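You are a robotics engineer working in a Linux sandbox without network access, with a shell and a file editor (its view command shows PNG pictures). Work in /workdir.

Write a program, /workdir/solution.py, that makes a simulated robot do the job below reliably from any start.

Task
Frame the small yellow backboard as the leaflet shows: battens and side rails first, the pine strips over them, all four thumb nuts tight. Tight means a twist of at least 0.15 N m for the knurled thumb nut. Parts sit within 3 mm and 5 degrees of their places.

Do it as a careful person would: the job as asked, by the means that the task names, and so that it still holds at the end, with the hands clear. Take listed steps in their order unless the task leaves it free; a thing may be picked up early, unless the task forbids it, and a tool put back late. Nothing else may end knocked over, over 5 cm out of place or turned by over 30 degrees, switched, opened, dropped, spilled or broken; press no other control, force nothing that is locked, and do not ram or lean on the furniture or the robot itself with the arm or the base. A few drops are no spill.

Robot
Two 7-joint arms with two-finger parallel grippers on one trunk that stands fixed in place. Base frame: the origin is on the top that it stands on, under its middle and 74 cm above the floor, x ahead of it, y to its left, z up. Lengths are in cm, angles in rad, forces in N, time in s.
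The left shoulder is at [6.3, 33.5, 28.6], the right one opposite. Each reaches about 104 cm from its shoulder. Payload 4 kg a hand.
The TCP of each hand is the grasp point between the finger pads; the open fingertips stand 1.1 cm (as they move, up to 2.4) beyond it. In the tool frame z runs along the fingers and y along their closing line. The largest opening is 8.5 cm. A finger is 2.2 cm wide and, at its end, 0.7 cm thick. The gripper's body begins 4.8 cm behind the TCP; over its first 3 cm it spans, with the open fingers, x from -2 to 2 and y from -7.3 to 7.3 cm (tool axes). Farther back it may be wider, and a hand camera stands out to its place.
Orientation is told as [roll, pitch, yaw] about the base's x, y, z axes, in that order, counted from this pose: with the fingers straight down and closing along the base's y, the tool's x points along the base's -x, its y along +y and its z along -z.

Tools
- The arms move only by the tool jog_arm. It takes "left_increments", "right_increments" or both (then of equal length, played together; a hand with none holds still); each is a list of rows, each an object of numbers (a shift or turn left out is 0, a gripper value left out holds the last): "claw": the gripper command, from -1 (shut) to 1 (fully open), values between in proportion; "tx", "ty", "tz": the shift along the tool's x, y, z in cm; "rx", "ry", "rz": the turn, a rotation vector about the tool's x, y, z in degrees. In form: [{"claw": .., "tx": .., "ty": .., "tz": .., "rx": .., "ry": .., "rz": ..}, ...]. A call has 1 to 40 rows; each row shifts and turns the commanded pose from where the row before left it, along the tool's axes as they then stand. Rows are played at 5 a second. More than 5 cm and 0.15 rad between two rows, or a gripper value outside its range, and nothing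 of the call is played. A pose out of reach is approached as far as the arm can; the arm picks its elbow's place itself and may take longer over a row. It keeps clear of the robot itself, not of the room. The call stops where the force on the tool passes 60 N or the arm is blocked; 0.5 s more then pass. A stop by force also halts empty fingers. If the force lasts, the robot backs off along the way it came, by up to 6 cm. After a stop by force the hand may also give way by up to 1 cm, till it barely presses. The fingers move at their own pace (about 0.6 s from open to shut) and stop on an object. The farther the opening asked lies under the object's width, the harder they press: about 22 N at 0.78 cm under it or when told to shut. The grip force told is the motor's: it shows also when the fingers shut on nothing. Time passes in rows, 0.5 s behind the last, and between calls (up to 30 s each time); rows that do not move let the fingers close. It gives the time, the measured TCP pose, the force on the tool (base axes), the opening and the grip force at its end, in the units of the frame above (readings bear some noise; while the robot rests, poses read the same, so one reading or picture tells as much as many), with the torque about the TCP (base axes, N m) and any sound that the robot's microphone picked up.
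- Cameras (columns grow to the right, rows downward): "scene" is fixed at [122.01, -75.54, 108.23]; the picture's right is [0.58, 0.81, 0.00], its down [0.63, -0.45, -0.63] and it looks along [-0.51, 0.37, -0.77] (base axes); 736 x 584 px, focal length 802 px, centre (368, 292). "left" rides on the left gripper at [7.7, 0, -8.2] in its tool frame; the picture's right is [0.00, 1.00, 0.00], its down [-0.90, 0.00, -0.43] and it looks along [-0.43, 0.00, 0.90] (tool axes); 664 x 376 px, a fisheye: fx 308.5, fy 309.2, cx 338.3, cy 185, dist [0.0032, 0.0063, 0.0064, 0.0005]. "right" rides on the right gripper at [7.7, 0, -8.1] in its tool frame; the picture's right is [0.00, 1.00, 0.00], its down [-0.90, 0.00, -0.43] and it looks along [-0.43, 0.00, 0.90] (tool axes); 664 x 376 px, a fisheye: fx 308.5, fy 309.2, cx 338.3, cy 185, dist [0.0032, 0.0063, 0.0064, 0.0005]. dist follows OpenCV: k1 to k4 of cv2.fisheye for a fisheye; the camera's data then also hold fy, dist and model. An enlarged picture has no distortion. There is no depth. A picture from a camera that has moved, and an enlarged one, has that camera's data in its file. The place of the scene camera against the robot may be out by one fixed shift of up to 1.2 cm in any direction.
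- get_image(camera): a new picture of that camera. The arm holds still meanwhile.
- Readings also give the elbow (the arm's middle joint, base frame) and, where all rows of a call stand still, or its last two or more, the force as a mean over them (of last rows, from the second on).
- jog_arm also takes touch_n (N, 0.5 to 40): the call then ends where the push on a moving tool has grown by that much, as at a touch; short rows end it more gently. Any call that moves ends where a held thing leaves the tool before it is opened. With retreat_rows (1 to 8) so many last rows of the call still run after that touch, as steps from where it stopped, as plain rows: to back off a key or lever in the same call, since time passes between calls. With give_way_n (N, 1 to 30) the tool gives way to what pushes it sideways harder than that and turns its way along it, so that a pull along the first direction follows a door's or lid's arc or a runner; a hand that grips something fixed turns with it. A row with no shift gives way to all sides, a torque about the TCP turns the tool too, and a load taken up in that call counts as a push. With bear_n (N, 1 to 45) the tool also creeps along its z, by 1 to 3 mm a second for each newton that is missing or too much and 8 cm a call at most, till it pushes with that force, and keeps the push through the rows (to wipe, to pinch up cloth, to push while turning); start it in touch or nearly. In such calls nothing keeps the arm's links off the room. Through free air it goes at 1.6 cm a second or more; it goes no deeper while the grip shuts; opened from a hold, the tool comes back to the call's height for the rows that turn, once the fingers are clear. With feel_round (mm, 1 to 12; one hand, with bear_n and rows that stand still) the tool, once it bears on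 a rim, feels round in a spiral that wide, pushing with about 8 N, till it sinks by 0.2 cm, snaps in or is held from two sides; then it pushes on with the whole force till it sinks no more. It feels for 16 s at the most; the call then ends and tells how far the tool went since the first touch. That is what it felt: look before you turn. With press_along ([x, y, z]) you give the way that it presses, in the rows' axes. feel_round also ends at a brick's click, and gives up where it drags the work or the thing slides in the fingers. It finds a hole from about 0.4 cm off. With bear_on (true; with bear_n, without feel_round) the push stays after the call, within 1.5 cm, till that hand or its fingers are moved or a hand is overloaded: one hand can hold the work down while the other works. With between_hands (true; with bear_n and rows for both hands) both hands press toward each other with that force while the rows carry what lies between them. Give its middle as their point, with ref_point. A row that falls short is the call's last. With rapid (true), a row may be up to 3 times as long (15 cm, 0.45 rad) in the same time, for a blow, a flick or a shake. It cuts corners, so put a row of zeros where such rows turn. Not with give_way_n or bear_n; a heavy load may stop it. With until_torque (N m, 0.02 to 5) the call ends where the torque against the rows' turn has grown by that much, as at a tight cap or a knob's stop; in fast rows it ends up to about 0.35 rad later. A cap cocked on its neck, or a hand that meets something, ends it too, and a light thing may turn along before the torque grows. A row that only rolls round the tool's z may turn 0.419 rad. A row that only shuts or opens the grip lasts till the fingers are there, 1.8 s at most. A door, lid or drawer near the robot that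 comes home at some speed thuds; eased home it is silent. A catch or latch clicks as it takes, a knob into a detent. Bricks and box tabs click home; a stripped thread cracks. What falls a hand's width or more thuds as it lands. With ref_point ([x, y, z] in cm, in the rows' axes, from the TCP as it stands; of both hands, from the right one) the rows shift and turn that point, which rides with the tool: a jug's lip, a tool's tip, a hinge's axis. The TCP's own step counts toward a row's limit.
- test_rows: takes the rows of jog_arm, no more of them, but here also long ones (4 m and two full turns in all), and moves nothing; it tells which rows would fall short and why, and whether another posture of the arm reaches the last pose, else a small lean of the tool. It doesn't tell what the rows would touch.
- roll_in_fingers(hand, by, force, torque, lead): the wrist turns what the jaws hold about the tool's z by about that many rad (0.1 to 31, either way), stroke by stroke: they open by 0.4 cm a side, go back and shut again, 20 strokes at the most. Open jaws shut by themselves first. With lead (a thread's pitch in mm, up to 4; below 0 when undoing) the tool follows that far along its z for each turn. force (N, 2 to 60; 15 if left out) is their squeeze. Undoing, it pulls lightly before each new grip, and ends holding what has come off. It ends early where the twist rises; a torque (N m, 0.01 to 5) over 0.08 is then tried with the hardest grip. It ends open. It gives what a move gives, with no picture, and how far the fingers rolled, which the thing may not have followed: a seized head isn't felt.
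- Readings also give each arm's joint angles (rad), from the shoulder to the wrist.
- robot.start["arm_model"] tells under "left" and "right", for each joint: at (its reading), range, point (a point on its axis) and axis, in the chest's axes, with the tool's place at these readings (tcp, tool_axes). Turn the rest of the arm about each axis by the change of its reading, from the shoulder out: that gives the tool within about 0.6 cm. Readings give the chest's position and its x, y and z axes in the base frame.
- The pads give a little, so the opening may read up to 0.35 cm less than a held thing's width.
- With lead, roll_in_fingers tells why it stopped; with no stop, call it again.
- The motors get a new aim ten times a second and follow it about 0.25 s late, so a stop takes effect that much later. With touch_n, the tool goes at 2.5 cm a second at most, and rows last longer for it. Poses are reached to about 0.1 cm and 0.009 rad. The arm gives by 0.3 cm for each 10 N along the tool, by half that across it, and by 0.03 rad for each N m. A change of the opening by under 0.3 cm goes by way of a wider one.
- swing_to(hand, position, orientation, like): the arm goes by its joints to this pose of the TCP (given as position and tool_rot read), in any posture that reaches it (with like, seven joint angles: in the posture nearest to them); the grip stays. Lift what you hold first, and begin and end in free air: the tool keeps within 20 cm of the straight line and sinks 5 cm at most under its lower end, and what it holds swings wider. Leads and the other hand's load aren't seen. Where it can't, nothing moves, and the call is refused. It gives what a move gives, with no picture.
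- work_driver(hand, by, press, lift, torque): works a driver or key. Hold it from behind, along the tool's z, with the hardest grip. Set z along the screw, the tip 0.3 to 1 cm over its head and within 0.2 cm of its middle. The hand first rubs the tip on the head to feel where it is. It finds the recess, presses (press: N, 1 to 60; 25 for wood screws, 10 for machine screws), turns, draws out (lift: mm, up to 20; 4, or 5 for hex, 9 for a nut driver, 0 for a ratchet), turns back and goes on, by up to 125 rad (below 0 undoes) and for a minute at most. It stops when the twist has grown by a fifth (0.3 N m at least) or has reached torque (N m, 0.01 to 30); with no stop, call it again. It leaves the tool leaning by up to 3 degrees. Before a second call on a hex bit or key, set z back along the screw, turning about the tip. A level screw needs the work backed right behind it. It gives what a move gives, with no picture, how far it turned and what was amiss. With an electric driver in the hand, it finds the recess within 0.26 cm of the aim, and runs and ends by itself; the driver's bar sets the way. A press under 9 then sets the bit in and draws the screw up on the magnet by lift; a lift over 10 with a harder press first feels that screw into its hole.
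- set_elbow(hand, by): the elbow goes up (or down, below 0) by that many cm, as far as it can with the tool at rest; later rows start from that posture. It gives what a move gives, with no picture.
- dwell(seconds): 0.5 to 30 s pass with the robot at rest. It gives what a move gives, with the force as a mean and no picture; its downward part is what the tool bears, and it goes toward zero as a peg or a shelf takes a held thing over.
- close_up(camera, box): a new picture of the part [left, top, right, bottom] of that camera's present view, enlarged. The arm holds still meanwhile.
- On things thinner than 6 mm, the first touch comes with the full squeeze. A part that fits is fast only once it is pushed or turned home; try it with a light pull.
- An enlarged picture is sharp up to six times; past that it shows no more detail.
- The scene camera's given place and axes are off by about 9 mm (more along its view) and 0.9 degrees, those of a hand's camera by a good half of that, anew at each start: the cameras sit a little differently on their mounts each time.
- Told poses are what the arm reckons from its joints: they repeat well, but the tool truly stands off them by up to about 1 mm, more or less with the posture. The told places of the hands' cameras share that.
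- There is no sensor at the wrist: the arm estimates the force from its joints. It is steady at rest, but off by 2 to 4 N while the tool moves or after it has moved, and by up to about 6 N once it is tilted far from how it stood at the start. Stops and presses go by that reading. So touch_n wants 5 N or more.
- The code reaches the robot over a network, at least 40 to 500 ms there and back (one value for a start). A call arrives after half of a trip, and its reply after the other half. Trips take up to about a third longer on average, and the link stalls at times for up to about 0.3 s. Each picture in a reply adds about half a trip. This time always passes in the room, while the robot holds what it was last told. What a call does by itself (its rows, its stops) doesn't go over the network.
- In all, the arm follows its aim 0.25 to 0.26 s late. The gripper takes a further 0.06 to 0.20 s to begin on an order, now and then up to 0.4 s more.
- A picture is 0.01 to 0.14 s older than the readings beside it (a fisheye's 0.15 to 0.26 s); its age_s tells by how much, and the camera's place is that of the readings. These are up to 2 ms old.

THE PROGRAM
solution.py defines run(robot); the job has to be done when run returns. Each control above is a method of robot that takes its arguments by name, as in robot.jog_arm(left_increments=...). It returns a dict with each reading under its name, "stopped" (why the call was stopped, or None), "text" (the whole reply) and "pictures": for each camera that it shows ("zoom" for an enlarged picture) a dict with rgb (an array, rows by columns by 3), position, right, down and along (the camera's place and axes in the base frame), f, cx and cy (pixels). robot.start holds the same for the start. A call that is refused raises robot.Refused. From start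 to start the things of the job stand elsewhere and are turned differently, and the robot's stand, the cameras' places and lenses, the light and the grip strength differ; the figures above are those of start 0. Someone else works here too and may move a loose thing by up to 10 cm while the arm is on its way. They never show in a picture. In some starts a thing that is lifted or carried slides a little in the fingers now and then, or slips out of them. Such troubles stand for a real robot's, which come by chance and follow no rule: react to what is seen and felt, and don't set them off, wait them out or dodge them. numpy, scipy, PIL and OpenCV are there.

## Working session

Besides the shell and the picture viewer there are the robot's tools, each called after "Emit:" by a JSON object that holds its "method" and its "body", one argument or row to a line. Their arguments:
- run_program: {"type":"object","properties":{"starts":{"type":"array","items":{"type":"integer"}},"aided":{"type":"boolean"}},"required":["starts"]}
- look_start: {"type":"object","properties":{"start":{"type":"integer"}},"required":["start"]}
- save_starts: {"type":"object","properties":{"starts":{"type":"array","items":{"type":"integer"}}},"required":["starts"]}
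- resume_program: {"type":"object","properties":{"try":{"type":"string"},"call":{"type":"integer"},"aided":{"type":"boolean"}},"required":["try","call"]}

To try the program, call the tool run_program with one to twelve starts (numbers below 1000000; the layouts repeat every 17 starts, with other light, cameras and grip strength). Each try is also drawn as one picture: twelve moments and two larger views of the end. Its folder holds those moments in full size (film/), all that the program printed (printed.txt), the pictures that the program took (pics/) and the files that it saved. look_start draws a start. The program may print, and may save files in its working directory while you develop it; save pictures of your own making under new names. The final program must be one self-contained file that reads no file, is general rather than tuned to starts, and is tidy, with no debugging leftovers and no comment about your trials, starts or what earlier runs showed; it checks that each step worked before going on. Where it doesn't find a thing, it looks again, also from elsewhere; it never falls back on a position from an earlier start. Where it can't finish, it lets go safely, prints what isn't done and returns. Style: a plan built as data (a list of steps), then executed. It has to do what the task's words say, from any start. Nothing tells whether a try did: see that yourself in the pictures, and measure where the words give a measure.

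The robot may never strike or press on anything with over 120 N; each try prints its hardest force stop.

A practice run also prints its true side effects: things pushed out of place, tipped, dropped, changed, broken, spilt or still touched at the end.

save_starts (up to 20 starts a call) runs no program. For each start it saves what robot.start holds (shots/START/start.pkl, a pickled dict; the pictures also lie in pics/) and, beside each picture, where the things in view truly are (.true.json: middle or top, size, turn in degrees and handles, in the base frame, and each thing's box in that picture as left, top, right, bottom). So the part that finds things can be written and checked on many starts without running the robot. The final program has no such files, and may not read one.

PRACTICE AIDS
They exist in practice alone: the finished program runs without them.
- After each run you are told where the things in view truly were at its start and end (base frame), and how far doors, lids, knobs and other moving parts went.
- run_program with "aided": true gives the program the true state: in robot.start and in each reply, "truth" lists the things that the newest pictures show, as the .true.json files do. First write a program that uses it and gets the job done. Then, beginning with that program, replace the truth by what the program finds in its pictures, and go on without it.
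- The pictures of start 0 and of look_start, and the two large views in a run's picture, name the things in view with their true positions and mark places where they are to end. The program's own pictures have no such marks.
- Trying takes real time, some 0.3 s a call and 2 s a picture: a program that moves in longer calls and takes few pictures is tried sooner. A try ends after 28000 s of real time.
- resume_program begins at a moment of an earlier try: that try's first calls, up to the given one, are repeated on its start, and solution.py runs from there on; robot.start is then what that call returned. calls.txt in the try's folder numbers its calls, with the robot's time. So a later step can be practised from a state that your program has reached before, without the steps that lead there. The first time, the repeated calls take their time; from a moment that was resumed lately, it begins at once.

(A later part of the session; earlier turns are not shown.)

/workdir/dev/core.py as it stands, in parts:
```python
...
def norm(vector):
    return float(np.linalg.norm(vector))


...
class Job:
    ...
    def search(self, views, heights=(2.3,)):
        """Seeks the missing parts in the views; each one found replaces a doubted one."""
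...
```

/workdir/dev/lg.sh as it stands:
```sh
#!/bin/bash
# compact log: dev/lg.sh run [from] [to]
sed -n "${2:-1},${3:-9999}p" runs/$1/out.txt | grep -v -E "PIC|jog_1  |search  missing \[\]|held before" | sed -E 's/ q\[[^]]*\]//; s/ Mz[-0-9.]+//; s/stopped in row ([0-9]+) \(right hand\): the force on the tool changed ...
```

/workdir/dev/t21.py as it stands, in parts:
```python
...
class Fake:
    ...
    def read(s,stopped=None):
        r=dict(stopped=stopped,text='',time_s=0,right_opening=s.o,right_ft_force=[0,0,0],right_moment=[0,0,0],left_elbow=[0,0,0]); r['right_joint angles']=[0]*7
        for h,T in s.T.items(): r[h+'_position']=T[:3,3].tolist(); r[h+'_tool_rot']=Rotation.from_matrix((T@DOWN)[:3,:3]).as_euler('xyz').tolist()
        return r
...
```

Emit:
{"method": "run_program", "body": {
  "starts": [307,309,310,311,312,313,314,315,316,319,321],
  "aided": true
}}

```text
start 307: the program ran to its end; ended at 623 s after 355 calls; force stops 0; side effects: none; picture: runs/027_start307/film.png
truly, at the start (base frame, cm): small yellow backboard middle [52.0, -12.5, 3.4], turned 0.0 degrees; yellow frame batten middle [33.0, -17.0, 1.8], turned 90.0 degrees; yellow frame batten middle [71.0, -17.0, 1.8], turned 90.0 degrees; brown side rail middle [27.3, -22.1, 1.8], turned -79.0 degrees; brown side rail middle [76.5, -17.0, 1.8], turned 90.0 degrees; short pine cover strip middle [22.0, -17.0, 1.5], turned 90.0 degrees; short pine cover strip middle [82.0, -17.0, 1.5], turned 90.0 degrees; long pine cover strip middle [16.5, -17.0, 1.5], turned 90.0 degrees; long pine cover strip middle [87.5, -17.0, 1.5], turned 90.0 degrees; knurled thumb nut middle [43.4, -25.6, 1.5], turned 73.0 degrees; knurled thumb nut middle [46.8, -31.9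, 1.5], turned -175.0 degrees; knurled thumb nut middle [57.6, -35.3, 0.6], turned 59.0 degrees; knurled thumb nut middle [57.8, -28.1, 1.5], turned 79.0 degrees; picture frame leaflet middle [57.0, 12.2, 13.3], turned 3.0 degrees; frame work board middle [52.0, -17.0, 0.5], turned 0.0 degrees
truly, at the end (base frame, cm): small yellow backboard middle [52.1, -12.4, 3.4], turned 0.0 degrees; yellow frame batten middle [52.1, -21.2, 2.7], turned 0.0 degrees; yellow frame batten middle [52.1, -3.6, 2.7], turned -180.0 degrees; brown side rail middle [39.3, -12.4, 2.7], turned 90.0 degrees; brown side rail middle [64.9, -12.4, 2.7], turned 90.0 degrees; short pine cover strip middle [39.3, -12.4, 4.2], turned 90.0 degrees; short pine cover strip middle [64.9, -12.5, 4.2], turned 90.0 degrees; long pine cover strip middle [52.1, -3.7, 4.2], turned 0.0 degrees; long pine cover strip middle [52.1, -21.2, 4.2], turned 0.0 degrees; knurled thumb nut middle [39.3, -3.6, 5.9], turned 9.0 degrees; knurled thumb nut middle [39.3, -21.2, 5.9], turned 29.0 degrees; knurled thumb nut middle [64.9, -21.2, 6.0], turned -39.0 degrees; knurled thumb nut middle [64.9, -3.6, 5.9], turned -99.0 degrees; frame work board middle [52.0, -17.0, 0.5], turned 0.0 degrees; picture frame leaflet middle [57.0, 12.2, 13.3], turned 3.0 degrees
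done 12

start 309: the program ran to its end; ended at 826 s after 507 calls; force stops 0; side effects: none; picture: runs/027_start309/film.png
truly, at the start (base frame, cm): small yellow backboard middle [52.0, -12.5, 3.4], turned 0.0 degrees; yellow frame batten middle [33.0, -17.0, 1.8], turned 90.0 degrees; yellow frame batten middle [71.0, -17.0, 1.8], turned 90.0 degrees; brown side rail middle [27.5, -17.0, 1.8], turned 90.0 degrees; brown side rail middle [76.5, -17.0, 1.8], turned 90.0 degrees; short pine cover strip middle [22.0, -17.0, 1.5], turned 90.0 degrees; short pine cover strip middle [82.0, -17.0, 1.5], turned 90.0 degrees; long pine cover strip middle [15.1, -13.0, 1.5], turned 92.0 degrees; long pine cover strip middle [88.5, -13.1, 1.5], turned -79.0 degrees; knurled thumb nut middle [41.6, -33.7, 1.1], turned -163.0 degrees; knurled thumb nut middle [43.8, -27.9, 1.5], turned 119.0 degrees; knurled thumb nut middle [71.1, -36.1, 0.6], turned -172.0 degrees; knurled thumb nut middle [61.8, -34.3, 1.2], turned 0.0 degrees; picture frame leaflet middle [44.5, 16.3, 13.3], turned -1.0 degrees; frame work board middle [52.0, -17.0, 0.5], turned 0.0 degrees
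truly, at the end (base frame, cm): small yellow backboard middle [52.0, -12.6, 3.4], turned 0.0 degrees; yellow frame batten middle [52.0, -21.4, 2.7], turned 180.0 degrees; yellow frame batten middle [52.1, -3.7, 2.7], turned -180.0 degrees; brown side rail middle [39.3, -12.5, 2.7], turned -90.0 degrees; brown side rail middle [64.9, -12.5, 2.7], turned 90.0 degrees; short pine cover strip middle [39.2, -12.6, 4.2], turned 90.0 degrees; short pine cover strip middle [64.9, -12.6, 4.2], turned 90.0 degrees; long pine cover strip middle [52.1, -3.8, 4.2], turned 0.0 degrees; long pine cover strip middle [52.1, -21.3, 4.2], turned 180.0 degrees; knurled thumb nut middle [39.2, -21.3, 5.9], turned -46.0 degrees; knurled thumb nut middle [39.3, -3.7, 6.0], turned 4.0 degrees; knurled thumb nut middle [64.9, -3.8, 6.0], turned 45.0 degrees; knurled thumb nut middle [64.8, -21.4, 5.9], turned 17.0 degrees; frame work board middle [52.0, -17.0, 0.5], turned 0.0 degrees; picture frame leaflet middle [44.5, 16.3, 13.3], turned -1.0 degrees
fit batten: the part slipped out of the fingers
fit batten: the part slipped out of the fingers
done 12

start 310: the program ran to its end; ended at 682 s after 403 calls; force stops 0; side effects: none; picture: runs/027_start310/film.png
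truly, at the start (base frame, cm): small yellow backboard middle [52.0, -12.5, 3.4], turned 0.0 degrees; yellow frame batten middle [33.0, -17.0, 1.8], turned 90.0 degrees; yellow frame batten middle [71.0, -17.0, 1.8], turned 90.0 degrees; brown side rail middle [27.5, -17.0, 1.8], turned 90.0 degrees; brown side rail middle [76.5, -17.0, 1.8], turned 90.0 degrees; short pine cover strip middle [22.0, -17.0, 1.5], turned 90.0 degrees; short pine cover strip middle [82.3, -24.8, 1.5], turned 96.0 degrees; long pine cover strip middle [16.5, -17.0, 1.5], turned 90.0 degrees; long pine cover strip middle [97.2, -14.8, 1.2], turned 147.0 degrees; knurled thumb nut middle [41.4, -35.3, 0.6], turned -152.0 degrees; knurled thumb nut middle [49.4, -25.9, 1.5], turned -110.0 degrees; knurled thumb nut middle [61.3, -31.2, 1.5], turned 38.0 degrees; knurled thumb nut middle [66.2, -30.4, 1.5], turned -166.0 degrees; picture frame leaflet middle [44.1, 15.4, 13.3], turned 8.0 degrees; frame work board middle [52.0, -17.0, 0.5], turned 0.0 degrees
truly, at the end (base frame, cm): small yellow backboard middle [51.2, -12.4, 3.4], turned 2.0 degrees; yellow frame batten middle [51.6, -21.2, 2.7], turned 2.0 degrees; yellow frame batten middle [50.9, -3.6, 2.7], turned -178.0 degrees; brown side rail middle [38.5, -12.9, 2.7], turned 92.0 degrees; brown side rail middle [64.1, -11.9, 2.7], turned 92.0 degrees; short pine cover strip middle [38.5, -12.9, 4.2], turned 92.0 degrees; short pine cover strip middle [64.1, -11.9, 4.2], turned 92.0 degrees; long pine cover strip middle [50.9, -3.6, 4.2], turned 2.0 degrees; long pine cover strip middle [51.6, -21.1, 4.2], turned -178.0 degrees; knurled thumb nut middle [38.8, -21.7, 5.9], turned 120.0 degrees; knurled thumb nut middle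 [38.1, -4.1, 5.9], turned -171.0 degrees; knurled thumb nut middle [64.4, -20.7, 6.0], turned -122.0 degrees; knurled thumb nut middle [63.7, -3.1, 6.0], turned 40.0 degrees; frame work board middle [52.0, -17.0, 0.5], turned 0.0 degrees; picture frame leaflet middle [44.1, 15.4, 13.3], turned 8.0 degrees
fit side rail: the fingers met something on the way to the side rail
done 12

start 311: the program ran to its end; ended at 900 s after 494 calls; force stops 0; side effects: none; picture: runs/027_start311/film.png
truly, at the start (base frame, cm): small yellow backboard middle [52.0, -12.5, 3.4], turned 0.0 degrees; yellow frame batten middle [33.0, -17.0, 1.8], turned 90.0 degrees; yellow frame batten middle [71.0, -17.0, 1.8], turned 90.0 degrees; brown side rail middle [27.5, -17.0, 1.8], turned 90.0 degrees; brown side rail middle [76.5, -17.0, 1.8], turned 90.0 degrees; short pine cover strip middle [22.0, -17.0, 1.5], turned 90.0 degrees; short pine cover strip middle [83.5, -9.9, 1.5], turned 71.0 degrees; long pine cover strip middle [10.7, -14.9, 1.2], turned -84.0 degrees; long pine cover strip middle [90.8, -11.9, 1.5], turned -91.0 degrees; knurled thumb nut middle [52.9, -36.0, 0.6], turned -16.0 degrees; knurled thumb nut middle [28.7, -31.9, 1.5], turned -52.0 degrees; knurled thumb nut middle [55.5, -28.2, 1.5], turned 0.0 degrees; knurled thumb nut middle [62.3, -31.9, 1.5], turned -62.0 degrees; picture frame leaflet middle [55.0, 13.8, 13.3], turned -3.0 degrees; frame work board middle [52.0, -17.0, 0.5], turned 0.0 degrees
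truly, at the end (base frame, cm): small yellow backboard middle [52.1, -12.6, 3.4], turned 0.0 degrees; yellow frame batten middle [52.2, -21.4, 2.7], turned 0.0 degrees; yellow frame batten middle [52.1, -3.8, 2.7], turned -180.0 degrees; brown side rail middle [39.3, -12.6, 2.7], turned -90.0 degrees; brown side rail middle [65.0, -12.5, 2.7], turned 91.0 degrees; short pine cover strip middle [39.3, -12.6, 4.2], turned 91.0 degrees; short pine cover strip middle [65.0, -12.4, 4.2], turned 91.0 degrees; long pine cover strip middle [52.1, -3.7, 4.2], turned -180.0 degrees; long pine cover strip middle [52.2, -21.3, 4.2], turned -180.0 degrees; knurled thumb nut middle [39.4, -21.5, 5.9], turned -149.0 degrees; knurled thumb nut middle [65.0, -21.3, 6.0], turned 156.0 degrees; knurled thumb nut middle [39.3, -3.9, 6.0], turned -130.0 degrees; knurled thumb nut middle [64.9, -3.7, 5.9], turned 148.0 degrees; frame work board middle [52.0, -17.0, 0.5], turned 0.0 degrees; picture frame leaflet middle [55.0, 13.8, 13.3], turned -3.0 degrees
fit side rail: the fingers missed the side rail
fit long strip: the part slipped out of the fingers
done 12

start 312: the program ran to its end; ended at 713 s after 364 calls; force stops 0; side effects: none; picture: runs/027_start312/film.png
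truly, at the start (base frame, cm): small yellow backboard middle [52.0, -12.5, 3.4], turned 0.0 degrees; yellow frame batten middle [33.0, -17.0, 1.8], turned 90.0 degrees; yellow frame batten middle [71.0, -17.0, 1.8], turned 90.0 degrees; brown side rail middle [27.5, -17.0, 1.8], turned 90.0 degrees; brown side rail middle [76.6, -24.6, 1.8], turned -98.0 degrees; short pine cover strip middle [22.8, -20.1, 1.5], turned 96.0 degrees; short pine cover strip middle [82.0, -17.0, 1.5], turned 90.0 degrees; long pine cover strip middle [14.0, -9.1, 1.5], turned -102.0 degrees; long pine cover strip middle [98.5, -14.4, 0.6], turned 100.0 degrees; knurled thumb nut middle [43.6, -30.8, 1.5], turned 104.0 degrees; knurled thumb nut middle [36.7, -35.7, 0.6], turned 128.0 degrees; knurled thumb nut middle [69.1, -36.0, 0.6], turned 5.0 degrees; knurled thumb nut middle [54.8, -32.1, 1.5], turned 161.0 degrees; picture frame leaflet middle [58.9, 14.4, 13.3], turned -6.0 degrees; frame work board middle [52.0, -17.0, 0.5], turned 0.0 degrees
truly, at the end (base frame, cm): small yellow backboard middle [52.1, -12.6, 3.4], turned 0.0 degrees; yellow frame batten middle [52.2, -21.4, 2.7], turned 0.0 degrees; yellow frame batten middle [52.2, -3.7, 2.7], turned -180.0 degrees; brown side rail middle [39.4, -12.5, 2.7], turned -90.0 degrees; brown side rail middle [65.0, -12.6, 2.7], turned -90.0 degrees; short pine cover strip middle [39.3, -12.5, 4.2], turned 90.0 degrees; short pine cover strip middle [65.0, -12.6, 4.2], turned 90.0 degrees; long pine cover strip middle [52.2, -3.7, 4.2], turned 180.0 degrees; long pine cover strip middle [52.2, -21.3, 4.2], turned 0.0 degrees; knurled thumb nut middle [39.4, -3.7, 5.9], turned -39.0 degrees; knurled thumb nut middle [39.3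, -21.3, 5.9], turned 26.0 degrees; knurled thumb nut middle [64.9, -21.4, 5.9], turned -131.0 degrees; knurled thumb nut middle [65.0, -3.8, 5.9], turned 8.0 degrees; frame work board middle [52.0, -17.0, 0.5], turned 0.0 degrees
done 12

start 313: the program ran to its end; ended at 788 s after 485 calls; force stops 0; side effects: none; picture: runs/027_start313/film.png
truly, at the start (base frame, cm): small yellow backboard middle [52.0, -12.5, 3.4], turned 0.0 degrees; yellow frame batten middle [33.0, -17.0, 1.8], turned 90.0 degrees; yellow frame batten middle [71.0, -17.0, 1.8], turned 90.0 degrees; brown side rail middle [27.5, -17.0, 1.8], turned 90.0 degrees; brown side rail middle [76.5, -17.0, 1.8], turned 90.0 degrees; short pine cover strip middle [22.0, -17.0, 1.5], turned 90.0 degrees; short pine cover strip middle [83.3, -22.7, 1.5], turned 89.0 degrees; long pine cover strip middle [8.8, -13.1, 0.6], turned 85.0 degrees; long pine cover strip middle [92.5, -13.8, 1.4], turned 76.0 degrees; knurled thumb nut middle [46.6, -33.7, 1.1], turned -173.0 degrees; knurled thumb nut middle [41.8, -34.2, 1.2], turned -175.0 degrees; knurled thumb nut middle [67.6, -35.5, 0.6], turned -90.0 degrees; knurled thumb nut middle [62.5, -32.0, 1.5], turned -55.0 degrees; picture frame leaflet middle [57.4, 15.7, 13.3], turned -11.0 degrees; frame work board middle [52.0, -17.0, 0.5], turned 0.0 degrees
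truly, at the end (base frame, cm): small yellow backboard middle [52.1, -12.5, 3.4], turned 0.0 degrees; yellow frame batten middle [52.1, -21.3, 2.7], turned 0.0 degrees; yellow frame batten middle [52.2, -3.7, 2.7], turned 180.0 degrees; brown side rail middle [39.3, -12.4, 2.7], turned -90.0 degrees; brown side rail middle [64.9, -12.6, 2.7], turned 90.0 degrees; short pine cover strip middle [39.3, -12.4, 4.2], turned 90.0 degrees; short pine cover strip middle [64.9, -12.6, 4.2], turned 90.0 degrees; long pine cover strip middle [52.2, -3.7, 4.2], turned 0.0 degrees; long pine cover strip middle [52.1, -21.3, 4.2], turned 0.0 degrees; knurled thumb nut middle [39.3, -21.2, 6.0], turned -53.0 degrees; knurled thumb nut middle [64.9, -21.4, 5.9], turned 168.0 degrees; knurled thumb nut middle [65.0, -3.8, 5.9], turned 169.0 degrees; knurled thumb nut middle [39.4, -3.6, 5.9], turned 169.0 degrees; frame work board middle [52.0, -17.0, 0.5], turned 0.0 degrees
fit batten: the part slipped out of the fingers
fit batten: the part slipped out of the fingers
done 12

start 314: the program ran to its end; ended at 699 s after 401 calls; force stops 0; side effects: none; picture: runs/027_start314/film.png
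truly, at the start (base frame, cm): small yellow backboard middle [52.0, -12.5, 3.4], turned 0.0 degrees; yellow frame batten middle [33.0, -17.0, 1.8], turned 90.0 degrees; yellow frame batten middle [71.0, -17.0, 1.8], turned 90.0 degrees; brown side rail middle [27.5, -17.0, 1.8], turned 90.0 degrees; brown side rail middle [76.5, -17.0, 1.8], turned 90.0 degrees; short pine cover strip middle [23.0, -22.4, 1.5], turned -85.0 degrees; short pine cover strip middle [82.0, -17.0, 1.5], turned 90.0 degrees; long pine cover strip middle [15.2, -11.7, 1.5], turned 102.0 degrees; long pine cover strip middle [97.8, -22.2, 1.1], turned 125.0 degrees; knurled thumb nut middle [45.3, -26.0, 1.5], turned 34.0 degrees; knurled thumb nut middle [50.6, -30.3, 1.5], turned 37.0 degrees; knurled thumb nut middle [56.5, -29.6, 1.5], turned 109.0 degrees; knurled thumb nut middle [77.9, -32.4, 1.5], turned 6.0 degrees; picture frame leaflet middle [51.3, 16.6, 13.3], turned 6.0 degrees; frame work board middle [52.0, -17.0, 0.5], turned 0.0 degrees
truly, at the end (base frame, cm): small yellow backboard middle [52.1, -12.4, 3.4], turned 0.0 degrees; yellow frame batten middle [52.0, -21.2, 2.7], turned 0.0 degrees; yellow frame batten middle [52.1, -3.6, 2.7], turned 180.0 degrees; brown side rail middle [39.3, -12.4, 2.7], turned -90.0 degrees; brown side rail middle [64.9, -12.4, 2.7], turned 90.0 degrees; short pine cover strip middle [39.3, -12.3, 4.2], turned -90.0 degrees; short pine cover strip middle [64.9, -12.4, 4.2], turned 90.0 degrees; long pine cover strip middle [52.2, -3.5, 4.2], turned 180.0 degrees; long pine cover strip middle [52.0, -21.1, 4.2], turned 180.0 degrees; knurled thumb nut middle [39.3, -3.6, 5.9], turned -38.0 degrees; knurled thumb nut middle [39.3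, -21.2, 5.9], turned -117.0 degrees; knurled thumb nut middle [64.9, -3.6, 5.9], turned -48.0 degrees; knurled thumb nut middle [64.9, -21.2, 5.9], turned -160.0 degrees; frame work board middle [52.0, -17.0, 0.5], turned 0.0 degrees; picture frame leaflet middle [51.3, 16.6, 13.3], turned 6.0 degrees
fit batten: the part slipped out of the fingers
done 12

start 315: the program ran to its end; ended at 766 s after 437 calls; force stops 0; side effects: none; picture: runs/027_start315/film.png
truly, at the start (base frame, cm): small yellow backboard middle [52.0, -12.5, 3.4], turned 0.0 degrees; yellow frame batten middle [33.0, -17.0, 1.8], turned 90.0 degrees; yellow frame batten middle [71.0, -17.0, 1.8], turned 90.0 degrees; brown side rail middle [27.5, -17.0, 1.8], turned 90.0 degrees; brown side rail middle [76.8, -23.1, 1.8], turned -100.0 degrees; short pine cover strip middle [22.0, -17.0, 1.5], turned 90.0 degrees; short pine cover strip middle [82.0, -17.0, 1.5], turned 90.0 degrees; long pine cover strip middle [11.3, -14.9, 1.3], turned -100.0 degrees; long pine cover strip middle [93.0, -25.2, 1.4], turned 51.0 degrees; knurled thumb nut middle [46.7, -34.2, 1.2], turned -176.0 degrees; knurled thumb nut middle [27.7, -29.0, 1.5], turned -117.0 degrees; knurled thumb nut middle [70.9, -36.2, 0.6], turned 175.0 degrees; knurled thumb nut middle [62.9, -33.7, 1.1], turned 101.0 degrees; picture frame leaflet middle [44.9, 13.1, 13.3], turned 1.0 degrees; frame work board middle [52.0, -17.0, 0.5], turned 0.0 degrees
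truly, at the end (base frame, cm): small yellow backboard middle [52.0, -12.5, 3.4], turned 0.0 degrees; yellow frame batten middle [52.0, -21.3, 2.7], turned 0.0 degrees; yellow frame batten middle [52.0, -3.6, 2.7], turned 180.0 degrees; brown side rail middle [39.3, -12.5, 2.7], turned -90.0 degrees; brown side rail middle [64.9, -12.4, 2.7], turned -90.0 degrees; short pine cover strip middle [39.2, -12.5, 4.2], turned 90.0 degrees; short pine cover strip middle [64.9, -12.5, 4.2], turned 90.0 degrees; long pine cover strip middle [52.0, -3.7, 4.2], turned 180.0 degrees; long pine cover strip middle [52.0, -21.3, 4.2], turned 0.0 degrees; knurled thumb nut middle [64.8, -21.3, 5.9], turned 67.0 degrees; knurled thumb nut middle [39.2, -21.3, 5.9], turned 77.0 degrees; knurled thumb nut middle [39.2, -3.7, 5.9], turned 50.0 degrees; knurled thumb nut middle [64.8, -3.7, 6.0], turned -141.0 degrees; frame work board middle [52.0, -17.0, 0.5], turned 0.0 degrees; picture frame leaflet middle [44.9, 13.1, 13.3], turned 1.0 degrees
done 12

start 316: the program ran to its end; ended at 679 s after 441 calls; force stops 0; side effects: none; picture: runs/027_start316/film.png
truly, at the start (base frame, cm): small yellow backboard middle [52.0, -12.5, 3.4], turned 0.0 degrees; yellow frame batten middle [33.0, -17.0, 1.8], turned 90.0 degrees; yellow frame batten middle [71.0, -17.0, 1.8], turned 90.0 degrees; brown side rail middle [27.5, -17.0, 1.8], turned 90.0 degrees; brown side rail middle [76.5, -17.0, 1.8], turned 90.0 degrees; short pine cover strip middle [21.4, -10.0, 1.5], turned 97.0 degrees; short pine cover strip middle [82.0, -17.0, 1.5], turned 90.0 degrees; long pine cover strip middle [16.5, -17.0, 1.5], turned 90.0 degrees; long pine cover strip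 middle [91.5, -11.7, 1.5], turned 68.0 degrees; knurled thumb nut middle [37.7, -27.4, 1.5], turned 120.0 degrees; knurled thumb nut middle [50.4, -32.5, 1.5], turned 131.0 degrees; knurled thumb nut middle [65.2, -31.2, 1.5], turned -28.0 degrees; knurled thumb nut middle [58.8, -35.9, 0.6], turned 157.0 degrees; picture frame leaflet middle [52.1, 13.8, 13.3], turned -5.0 degrees; frame work board middle [52.0, -17.0, 0.5], turned 0.0 degrees
truly, at the end (base frame, cm): small yellow backboard middle [52.0, -12.5, 3.4], turned 0.0 degrees; yellow frame batten middle [52.1, -21.3, 2.7], turned 0.0 degrees; yellow frame batten middle [52.1, -3.7, 2.7], turned 180.0 degrees; brown side rail middle [39.2, -12.5, 2.7], turned -90.0 degrees; brown side rail middle [64.9, -12.5, 2.7], turned 90.0 degrees; short pine cover strip middle [39.2, -12.5, 4.2], turned 90.0 degrees; short pine cover strip middle [64.9, -12.5, 4.2], turned 90.0 degrees; long pine cover strip middle [52.1, -3.7, 4.2], turned 0.0 degrees; long pine cover strip middle [52.1, -21.3, 4.2], turned 0.0 degrees; knurled thumb nut middle [39.3, -3.7, 5.9], turned -58.0 degrees; knurled thumb nut middle [39.2, -21.3, 5.9], turned -19.0 degrees; knurled thumb nut middle [64.9, -3.7, 5.9], turned 174.0 degrees; knurled thumb nut middle [64.8, -21.3, 5.9], turned 20.0 degrees; frame work board middle [52.0, -17.0, 0.5], turned 0.0 degrees; picture frame leaflet middle [52.1, 13.8, 13.3], turned -5.0 degrees
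fit batten: the part slipped out of the fingers
fit short strip: the fingers missed the short strip
done 12

start 319: the program ran to its end; ended at 710 s after 473 calls; force stops 0; side effects: none; picture: runs/027_start319/film.png
truly, at the start (base frame, cm): small yellow backboard middle [52.0, -12.5, 3.4], turned 0.0 degrees; yellow frame batten middle [33.0, -17.0, 1.8], turned 90.0 degrees; yellow frame batten middle [70.4, -35.2, 0.9], turned 178.0 degrees; brown side rail middle [27.5, -17.0, 1.8], turned 90.0 degrees; brown side rail middle [74.8, -10.1, 1.8], turned 93.0 degrees; short pine cover strip middle [22.0, -17.0, 1.5], turned 90.0 degrees; short pine cover strip middle [81.4, -8.9, 1.5], turned -102.0 degrees; long pine cover strip middle [7.6, -17.7, 1.3], turned 175.0 degrees; long pine cover strip middle [87.5, -17.0, 1.5], turned 90.0 degrees; knurled thumb nut middle [22.2, -29.8, 1.5], turned -110.0 degrees; knurled thumb nut middle [44.5, -32.1, 1.5], turned -5.0 degrees; knurled thumb nut middle [68.5, -29.5, 1.5], turned -87.0 degrees; knurled thumb nut middle [73.6, -21.0, 1.5], turned 74.0 degrees; picture frame leaflet middle [42.2, 14.3, 13.3], turned -3.0 degrees; frame work board middle [52.0, -17.0, 0.5], turned 0.0 degrees
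truly, at the end (base frame, cm): small yellow backboard middle [52.1, -12.4, 3.4], turned 0.0 degrees; yellow frame batten middle [52.1, -3.6, 2.7], turned -180.0 degrees; yellow frame batten middle [52.2, -21.2, 2.7], turned -180.0 degrees; brown side rail middle [39.4, -12.4, 2.7], turned -90.0 degrees; brown side rail middle [64.9, -12.4, 2.7], turned 90.0 degrees; short pine cover strip middle [39.3, -12.5, 4.2], turned 90.0 degrees; short pine cover strip middle [64.9, -12.4, 4.2], turned -90.0 degrees; long pine cover strip middle [52.1, -3.6, 4.2], turned 0.0 degrees; long pine cover strip middle [52.2, -21.2, 4.2], turned 0.0 degrees; knurled thumb nut middle [64.9, -21.2, 6.0], turned 111.0 degrees; knurled thumb nut middle [39.3, -3.6, 5.9], turned -131.0 degrees; knurled thumb nut middle [39.3, -21.2, 5.9], turned 122.0 degrees; knurled thumb nut middle [64.9, -3.6, 6.0], turned -50.0 degrees; frame work board middle [52.0, -17.0, 0.5], turned 0.0 degrees; picture frame leaflet middle [42.2, 14.3, 13.3], turned -3.0 degrees
fit nut: the part slipped out of the fingers
done 12

start 321: the program ran to its end; ended at 866 s after 442 calls; force stops 0; side effects: none; picture: runs/027_start321/film.png
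truly, at the start (base frame, cm): small yellow backboard middle [52.9, -12.5, 3.4], turned 2.0 degrees; yellow frame batten middle [34.0, -17.6, 1.8], turned 92.0 degrees; yellow frame batten middle [72.0, -16.5, 1.8], turned 92.0 degrees; brown side rail middle [28.5, -17.7, 1.8], turned 92.0 degrees; brown side rail middle [77.5, -16.3, 1.8], turned 92.0 degrees; short pine cover strip middle [23.0, -17.9, 1.5], turned 92.0 degrees; short pine cover strip middle [95.9, -13.1, 1.1], turned -70.0 degrees; long pine cover strip middle [17.1, -22.8, 1.5], turned 90.0 degrees; long pine cover strip middle [87.7, -10.2, 1.5], turned 97.0 degrees; knurled thumb nut middle [46.3, -26.2, 1.5], turned 1.0 degrees; knurled thumb nut middle [39.6, -34.4, 0.8], turned 74.0 degrees; knurled thumb nut middle [54.3, -28.3, 1.5], turned 176.0 degrees; knurled thumb nut middle [62.8, -31.6, 1.5], turned -82.0 degrees; picture frame leaflet middle [60.8, 12.7, 13.3], turned 0.0 degrees; frame work board middle [53.0, -17.0, 0.5], turned 2.0 degrees
truly, at the end (base frame, cm): small yellow backboard middle [52.6, -12.7, 3.4], turned 0.0 degrees; yellow frame batten middle [52.7, -21.6, 2.7], turned 1.0 degrees; yellow frame batten middle [52.6, -3.9, 2.7], turned -180.0 degrees; brown side rail middle [39.9, -12.8, 2.7], turned -90.0 degrees; brown side rail middle [65.5, -12.6, 2.7], turned 90.0 degrees; short pine cover strip middle [39.8, -12.9, 4.2], turned 90.0 degrees; short pine cover strip middle [65.5, -12.6, 4.2], turned -89.0 degrees; long pine cover strip middle [52.6, -4.0, 4.2], turned -180.0 degrees; long pine cover strip middle [52.6, -21.6, 4.2], turned -180.0 degrees; knurled thumb nut middle [39.8, -4.0, 6.0], turned -64.0 degrees; knurled thumb nut middle [65.5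, -21.4, 6.0], turned -18.0 degrees; knurled thumb nut middle [65.3, -3.8, 5.9], turned 34.0 degrees; knurled thumb nut middle [39.9, -21.6, 5.9], turned 120.0 degrees; frame work board middle [53.0, -17.0, 0.5], turned 2.0 degrees; picture frame leaflet middle [60.8, 12.7, 13.3], turned 0.0 degrees
fit side rail: the fingers met something on the way to the side rail
done 12
```

```bash
cd /workdir; cat > dev/t23.py <<'EOF'
import re,glob,sys,numpy as np
for f in [f for a in sys.argv[1:] for f in sorted(glob.glob(f'/workdir/runs/{a}*/out.txt'))]:
    s=open(f).read()
    def m(p): 
        v=[float(x) for x in re.findall(p,s,re.M)]; return f'{min(v):.2f}/{np.median(v):.2f}' if v else '-'
    gaps=[float(x) for x in re.findall(r'SIGHT (?!nut).* gap(\S+)',s)]
    F=[np.linalg.norm(eval(x)) for x in re.findall(r' F(\[[^\]]*\])',s)]
    print(f.split('/')[-2][4:],re.search(r'mount(\S+)',s)[1][:22],'over',m(r'overlook.* s(\S+)'),'work',m(r'work board.* s(\S+)'),'held',m(r'^ held \[.* s(\d\S+)'),'unseen',s.count('UNSEEN'),'bar',m(r'SIGHT [bsl].* s(\d\S+)'),'nut',m(r'SIGHT nut.* s(\d\S+)'),f'gap{max(gaps):.2f}','again',s.count('PRESS AGAIN'),'feel',s.count('feel_round'),'miss',s.count('MISSED'),'ghost',s.count('GHOST'),f'F{max(F):.0f}',re.search(r'cpu (\d+)',s)[0])
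EOF
python3 dev/t23.py 024 027
```

```text
start1006 [0.757,-0.175,-0.466,0 over 0.65/0.80 work 0.69/0.70 held 0.80/0.92 unseen 28 bar 0.85/0.90 nut 0.85/0.88 gap0.13 again 0 feel 1 miss 4 ghost 0 F12 cpu 254
start1014 [0.51,0.351,2.136,0.00 over 0.61/0.69 work 0.63/0.63 held 0.75/0.89 unseen 0 bar 0.83/0.90 nut 0.84/0.85 gap0.31 again 0 feel 2 miss 0 ghost 0 F13 cpu 62
start300 [0.031,-0.53,0.557,0.0 over 0.64/0.73 work 0.65/0.67 held 0.78/0.92 unseen 0 bar 0.85/0.92 nut 0.85/0.86 gap0.56 again 0 feel 1 miss 2 ghost 0 F12 cpu 93
start301 [-0.335,0.018,-0.679,0 over 0.65/0.74 work 0.64/0.70 held 0.77/0.91 unseen 0 bar 0.86/0.92 nut 0.86/0.88 gap0.47 again 0 feel 0 miss 8 ghost 1 F11 cpu 87
start302 [0.281,0.118,0.344,0.0 over 0.64/0.74 work 0.71/0.71 held 0.74/0.93 unseen 0 bar 0.82/0.90 nut 0.85/0.86 gap0.31 again 0 feel 5 miss 1 ghost 0 F14 cpu 59
start303 [0.328,0.298,0.621,0.0 over 0.63/0.72 work 0.63/0.65 held 0.70/0.90 unseen 0 bar 0.83/0.89 nut 0.85/0.87 gap0.47 again 0 feel 0 miss 0 ghost 0 F11 cpu 63
start304 [-0.33,-0.619,0.764,-0 over 0.65/0.73 work 0.72/0.72 held 0.77/0.94 unseen 0 bar 0.85/0.92 nut 0.85/0.86 gap0.48 again 0 feel 2 miss 0 ghost 0 F10 cpu 63
start305 [0.478,-0.356,0.075,0. over 0.61/0.78 work 0.65/0.67 held 0.76/0.92 unseen 17 bar 0.85/0.89 nut 0.85/0.87 gap0.60 again 0 feel 2 miss 0 ghost 0 F14 cpu 186
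start306 [-0.149,-0.024,-0.157, over 0.65/0.74 work 0.63/0.63 held 0.82/0.92 unseen 0 bar 0.88/0.91 nut 0.82/0.88 gap0.36 again 0 feel 0 miss 0 ghost 0 F10 cpu 42
start308 [-0.021,-0.438,-1.315, over 0.62/0.73 work 0.64/0.70 held 0.82/0.92 unseen 1 bar 0.84/0.91 nut 0.86/0.86 gap0.36 again 0 feel 0 miss 3 ghost 0 F10 cpu 54
start307 [0.505,-0.612,0.166,-0 over 0.65/0.72 work 0.72/0.72 held 0.76/0.92 unseen 0 bar 0.84/0.91 nut 0.86/0.88 gap0.26 again 0 feel 0 miss 0 ghost 0 F9 cpu 48
start309 [0.451,0.291,-0.548,-0 over 0.66/0.78 work 0.72/0.76 held 0.84/0.94 unseen 0 bar 0.88/0.92 nut 0.84/0.85 gap0.35 again 0 feel 1 miss 0 ghost 0 F12 cpu 87
start310 [0.224,0.369,-0.497,0. over 0.62/0.72 work 0.58/0.59 held 0.80/0.92 unseen 0 bar 0.82/0.89 nut 0.85/0.86 gap0.25 again 0 feel 2 miss 0 ghost 0 F11 cpu 61
start311 [0.13,0.007,-0.242,-0. over 0.65/0.77 work 0.53/0.60 held 0.67/0.92 unseen 0 bar 0.86/0.89 nut 0.83/0.86 gap0.25 again 0 feel 0 miss 0 ghost 0 F11 cpu 69
start312 [-0.432,-0.347,-0.618, over 0.63/0.70 work 0.61/0.61 held 0.80/0.90 unseen 0 bar 0.84/0.89 nut 0.85/0.85 gap0.30 again 0 feel 0 miss 0 ghost 0 F11 cpu 53
start313 [-0.4,-0.25,0.363,0.00 over 0.64/0.74 work 0.61/0.61 held 0.74/0.93 unseen 1 bar 0.83/0.89 nut 0.86/0.87 gap0.43 again 0 feel 0 miss 0 ghost 0 F11 cpu 97
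start314 [-0.001,-0.166,0.895,- over 0.61/0.72 work 0.59/0.60 held 0.80/0.91 unseen 0 bar 0.84/0.88 nut 0.86/0.87 gap0.31 again 0 feel 0 miss 0 ghost 0 F12 cpu 80
start315 [-0.253,0.401,-0.628,- over 0.64/0.71 work 0.62/0.62 held 0.76/0.91 unseen 0 bar 0.86/0.91 nut 0.86/0.87 gap0.32 again 0 feel 0 miss 0 ghost 0 F11 cpu 52
start316 [-0.297,0.152,-0.951,- over 0.63/0.75 work 0.64/0.66 held 0.73/0.90 unseen 0 bar 0.82/0.89 nut 0.82/0.86 gap0.27 again 0 feel 0 miss 0 ghost 0 F11 cpu 73
start319 [0.119,0.547,-0.304,0. over 0.61/0.70 work 0.59/0.61 held 0.62/0.91 unseen 0 bar 0.80/0.86 nut 0.84/0.86 gap0.51 again 0 feel 0 miss 3 ghost 0 F11 cpu 55
start321 [0.189,-0.073,1.083,0. over 0.65/0.76 work 0.73/0.73 held 0.78/0.94 unseen 0 bar 0.88/0.91 nut 0.83/0.86 gap0.59 again 0 feel 1 miss 0 ghost 0 F11 cpu 85
```

```bash
cd /workdir; grep -h 'MISSED\|GHOST' runs/02[47]*/out.txt | grep -v 'nut\[.*,\(5.9\|6\.\)\]'; grep -B3 -A3 GHOST runs/024_start301/out.txt | cut -c1-150; cat dev/gs.py | head -20; python3 dev/gs.py 027 2>&1 | tail -40 | cut -c1-170
```

```text
 MISSED long strip[90.4,-18.7,1.5] yaw76.0 T0
 GHOST long strip[89.99,-18.84,1.68] h76.0 T7 s0.94
  nut[66.,-34.51,0.6] h-3.8 T0 s0.91
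  nut[11.9,-18.1,1.49] h0.1 T0 s0.94
 MISSED long strip[90.4,-18.7,1.5] yaw76.0 T0
 GHOST long strip[89.99,-18.84,1.68] h76.0 T7 s0.94
 way clear
 grasp batten[32.85,-17.11,1.84] h90.0 T0 s0.90 -> c0.1 [32.85,-17.11,3.59] yaw90.0 l-0.0 r0.2 d32 o4.2 skew0 x-0.0
   #26 jog_14  [32.91,-16.89,16.79] yaw89.8 l-0.3 r0.3 d37 F[0.,0.,-1.] Mz0.08 o8.52 q[0.7,0.2,0.2,2.1,-0.1,0.8,-2.] t86/199 
import sys,re,glob
rows=[]
for d in sorted(sum([glob.glob('/workdir/runs/'+a+'*') for a in sys.argv[1:]],[])):
    try: L=open(d+'/out.txt').read().split('\n')
    except: continue
    g=None
    for i,l in enumerate(L):
        if l.startswith(' grasp'): g=l
        if g and "touch_n': 9" in l and 'SHOVE' not in L[i-2]+L[i-3]:
            m=re.match(r' grasp (.*?)\[(.*?),(.*?),.*? h(\S+) T(\d+).*c(\S+) \[.*?,.*?,(.*?)\] yaw(\S+) l(\S+) r(\S+) d(\d+) o(\S+) skew(\S+)',g); g=None
            if float(m[6])<2.5 or m[1]=='nut': continue
            z=lambda s:float(re.search(r'\[[-\d.]+,[-\d.]+,([-\d.]+)\]',s)[1])
            nx=L[i+1]; o=re.search(r' o(\d\.\d+)',nx); bad=[x for x in L[i+1:i+14] if '!! pick' in x]; held=next((x for x in L[i+1:i+9] if x.startswith(' held [')),'')
            rows.append((float(m[2]),f"{d.split('start')[1]} {m[1][:2]} {float(m[2]):.0f} h{float(m[4])%180:.0f} T{m[5]} c{m[6]} l{float(m[9]):.0f} r{float(m[10]):.0f} sk{m[13]} d{m[11]} o{o[1] if o else '-'} dz{z(nx)-z(l) if o else 0:.1f} {re.sub(r'.*rot','',held).replace('handy=','')[:24]} {'FAIL' if bad else ''}"))
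for _,r in sorted(rows): print(r)
319 lo 8 h175 T4 c4.0 l46 r-0 sk0 d29 o2.40 dz-0.0 [0.2,-49.3,-0.3] s0.86 F 
311 lo 11 h96 T13 c5.0 l-11 r-2 sk-3 d26 o2.52 dz0.0 [-12.7,10.1,-0.9] s0.67  
315 lo 11 h80 T14 c4.1 l-17 r5 sk-3 d29 o2.48 dz0.1 [-0.9,19.5,-2.4] s0.85 F 
321 lo 17 h90 T0 c3.4 l20 r5 sk-2 d26 o2.45 dz0.0 [0.1,-20.,-1.2] s0.92 Fa 
313 ba 64 h138 T90 c8.1 l0 r-0 sk0 d64 o1.79 dz0.1 [-89.8,0.,0.] UNSEEN Fal 
319 ba 70 h178 T0 c4.0 l0 r-10 sk0 d65 o2.48 dz0.2 [-0.5,-0.4,-0.2] s0.94 T 
319 sh 81 h78 T0 c3.4 l-20 r-5 sk-2 d72 o2.43 dz0.0 [-1.3,19.8,-1.5] s0.85 F 
307 sh 82 h90 T0 c4.0 l-0 r-10 sk0 d72 o2.44 dz0.1 [-0.4,-0.4,-0.3] s0.80 T 
309 sh 82 h90 T0 c3.9 l-20 r-5 sk-7 d72 o2.41 dz0.0 [-0.5,20.,-0.1] s0.89 Fa 
314 sh 82 h90 T0 c4.0 l-0 r-10 sk0 d72 o2.48 dz-0.1 [-0.1,-0.6,0.] s0.84 Tru 
315 sh 82 h90 T0 c4.0 l-0 r-10 sk0 d72 o2.48 dz-0.0 [-0.1,-0.2,-0.1] s0.87 T 
312 sh 82 h90 T0 c4.0 l0 r-10 sk0 d72 o2.49 dz-0.0 [-0.1,-0.4,-0.1] s0.88 T 
316 sh 82 h90 T1 c3.3 l-0 r-9 sk0 d73 o0.00 dz-0.1  FAIL
310 sh 82 h96 T0 c4.0 l0 r-10 sk0 d71 o2.44 dz-0.0 [-0.2,-0.3,-0.1] s0.82 T 
313 sh 83 h89 T0 c4.0 l-0 r-10 sk0 d73 o2.47 dz0.0 [-0.4,-0.3,-0.2] s0.84 T 
311 sh 84 h71 T0 c3.4 l-20 r-5 sk-2 d72 o2.45 dz0.0 [-1.2,20.,-1.3] s0.89 Fa 
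321 lo 84 h113 T0 c7.2 l30 r0 sk30 d72 o2.41 dz0.7 [-0.2,-29.4,0.2] s0.94 F 
311 lo 85 h64 T0 c3.2 l30 r-0 sk0 d72 o2.41 dz0.1 [0.1,-30.2,-0.2] s0.93 F 
309 lo 86 h62 T0 c3.2 l30 r-0 sk0 d72 o2.41 dz0.1 [0.3,-30.1,0.] s0.91 Fal 
319 lo 87 h90 T0 c7.3 l50 r0 sk-25 d72 o2.43 dz0.5 [1.2,-50.5,-3.] s0.86 Fa 
307 lo 88 h90 T0 c7.3 l50 r0 sk-25 d72 o2.40 dz0.5 [-0.7,-50.,0.9] s0.88 Fa 
311 lo 91 h89 T0 c7.8 l50 r0 sk-30 d73 o2.41 dz0.4 [-0.2,-50.4,0.2] s0.89 F 
316 lo 92 h68 T0 c5.1 l50 r5 sk-9 d72 o2.39 dz0.0 [-0.4,-50.5,0.5] s0.73 F 
313 lo 93 h76 T11 c7.9 l56 r2 sk-17 d72 o2.43 dz-0.0 [0.5,-57.9,-0.1] s0.80 F 
315 lo 93 h51 T5 c4.6 l46 r-1 sk-4 d72 o2.44 dz0.0 [1.3,-51.3,-1.9] s0.76 F 
321 sh 94 h143 T5 c5.9 l46 r-11 sk11 d71 o2.48 dz0.2 [-1.6,-50.7,3.2] s0.88 F 
310 lo 97 h147 T4 c5.7 l57 r-6 sk9 d73 o2.39 dz0.1 [0.1,-60.2,0.4] s0.84 Fa 
314 lo 98 h125 T3 c7.4 l58 r-16 sk22 d72 o2.52 dz0.3 [-2.7,-61.8,3.8] s0.80 F 
312 lo 101 h58 T0 c7.2 l60 r10 sk-14 d72 o2.39 dz0.1 [0.1,-59.8,0.3] s0.82 Fa 
```

```bash
cd /workdir; for r in 024_start301 027_start316; do n=$(grep -n 'missed the' runs/$r/out.txt | head -1 | cut -d: -f1); W=150 dev/lg.sh $r $((n-6)) $((n+75)) | grep 'short strip\|touch_n\|jog_2 ' | grep -v search | head -9; echo; done
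```

```text
 recheck short strip[81.85,-17.14,1.42] h90.0 T0 s0.92
 grasp short strip[81.85,-17.14,1.42] h90.0 T0 s0.92 -> c4.0 [81.43,-17.13,3.79] yaw90.0 l0.0 r-10.0 d72 o4.2 skew0 x0.0
#150 jog_8 {'touch_n': 9.0} [81.33,-17.13,3.75] yaw90.3 l-0.0 r-10.2 d72 F[-1.,-1.,1.] o4.25 t312 
#151 jog_2  [81.53,-17.01,4.3] yaw90.0 l-0.0 r-10.2 d72 F[-1.,0.,4.] o0.00 t314 
 !! pick the fingers missed the short strip
 !! carry_out the fingers missed the short strip
=== STEP 5 fit short strip attempt 1 after call 151
#152 jog_2  [81.51,-17.01,4.3] yaw90.0 l-0.0 r-10.2 d72 F[0.,-1.,0.] o3.41 t316 
  short strip[82.95,-17.01,1.41] h90.0 T0 s0.93

 recheck short strip[82.05,-16.9,1.56] h90.1 T1 s0.92
 grasp short strip[82.05,-16.9,1.56] h90.1 T1 s0.92 -> c3.3 [81.67,-16.91,3.78] yaw90.1 l-0.2 r-9.2 d73 o4.2 skew0 x0.0
#198 jog_8 {'touch_n': 9.0} [81.69,-16.86,3.82] yaw90.4 l-0.4 r-9.1 d73 F[1.,1.,-1.] o4.20 t305 
#199 jog_2  [81.68,-16.85,3.73] yaw90.4 l-0.4 r-9.1 d73 F[1.,1.,-1.] o0.00 t307 
 !! pick the fingers missed the short strip
 !! carry_out the fingers missed the short strip
=== STEP 5 fit short strip attempt 1 after call 199
#200 jog_2  [81.68,-16.85,3.72] yaw90.4 l-0.4 r-9.1 d73 F[1.,1.,-1.] o3.40 t308 
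  short strip[74.86,-12.57,1.47] h88.4 T0 s0.82
```

```bash
cd /workdir && cat dev/build.sh && dev/build.sh && wc solution.py && awk 'length>120' solution.py | head && cp solution.py dev/final_v2.py && python3 -m pyflakes solution.py; ls
```

```text
#!/bin/bash
# usage: dev/build.sh [tail files...]  -> core.py (importable) and solution.py (core + tails)
cd /workdir; cat src/[a-z]_*.py > dev/core.py
if [ "$1" != "-n" ]; then cat dev/core.py "$@" > solution.py; fi
 1976 11872 96140 solution.py
dev
out.txt
pics
runs
shots
solution.py
src
start0
python3.13: No module named pyflakes
```

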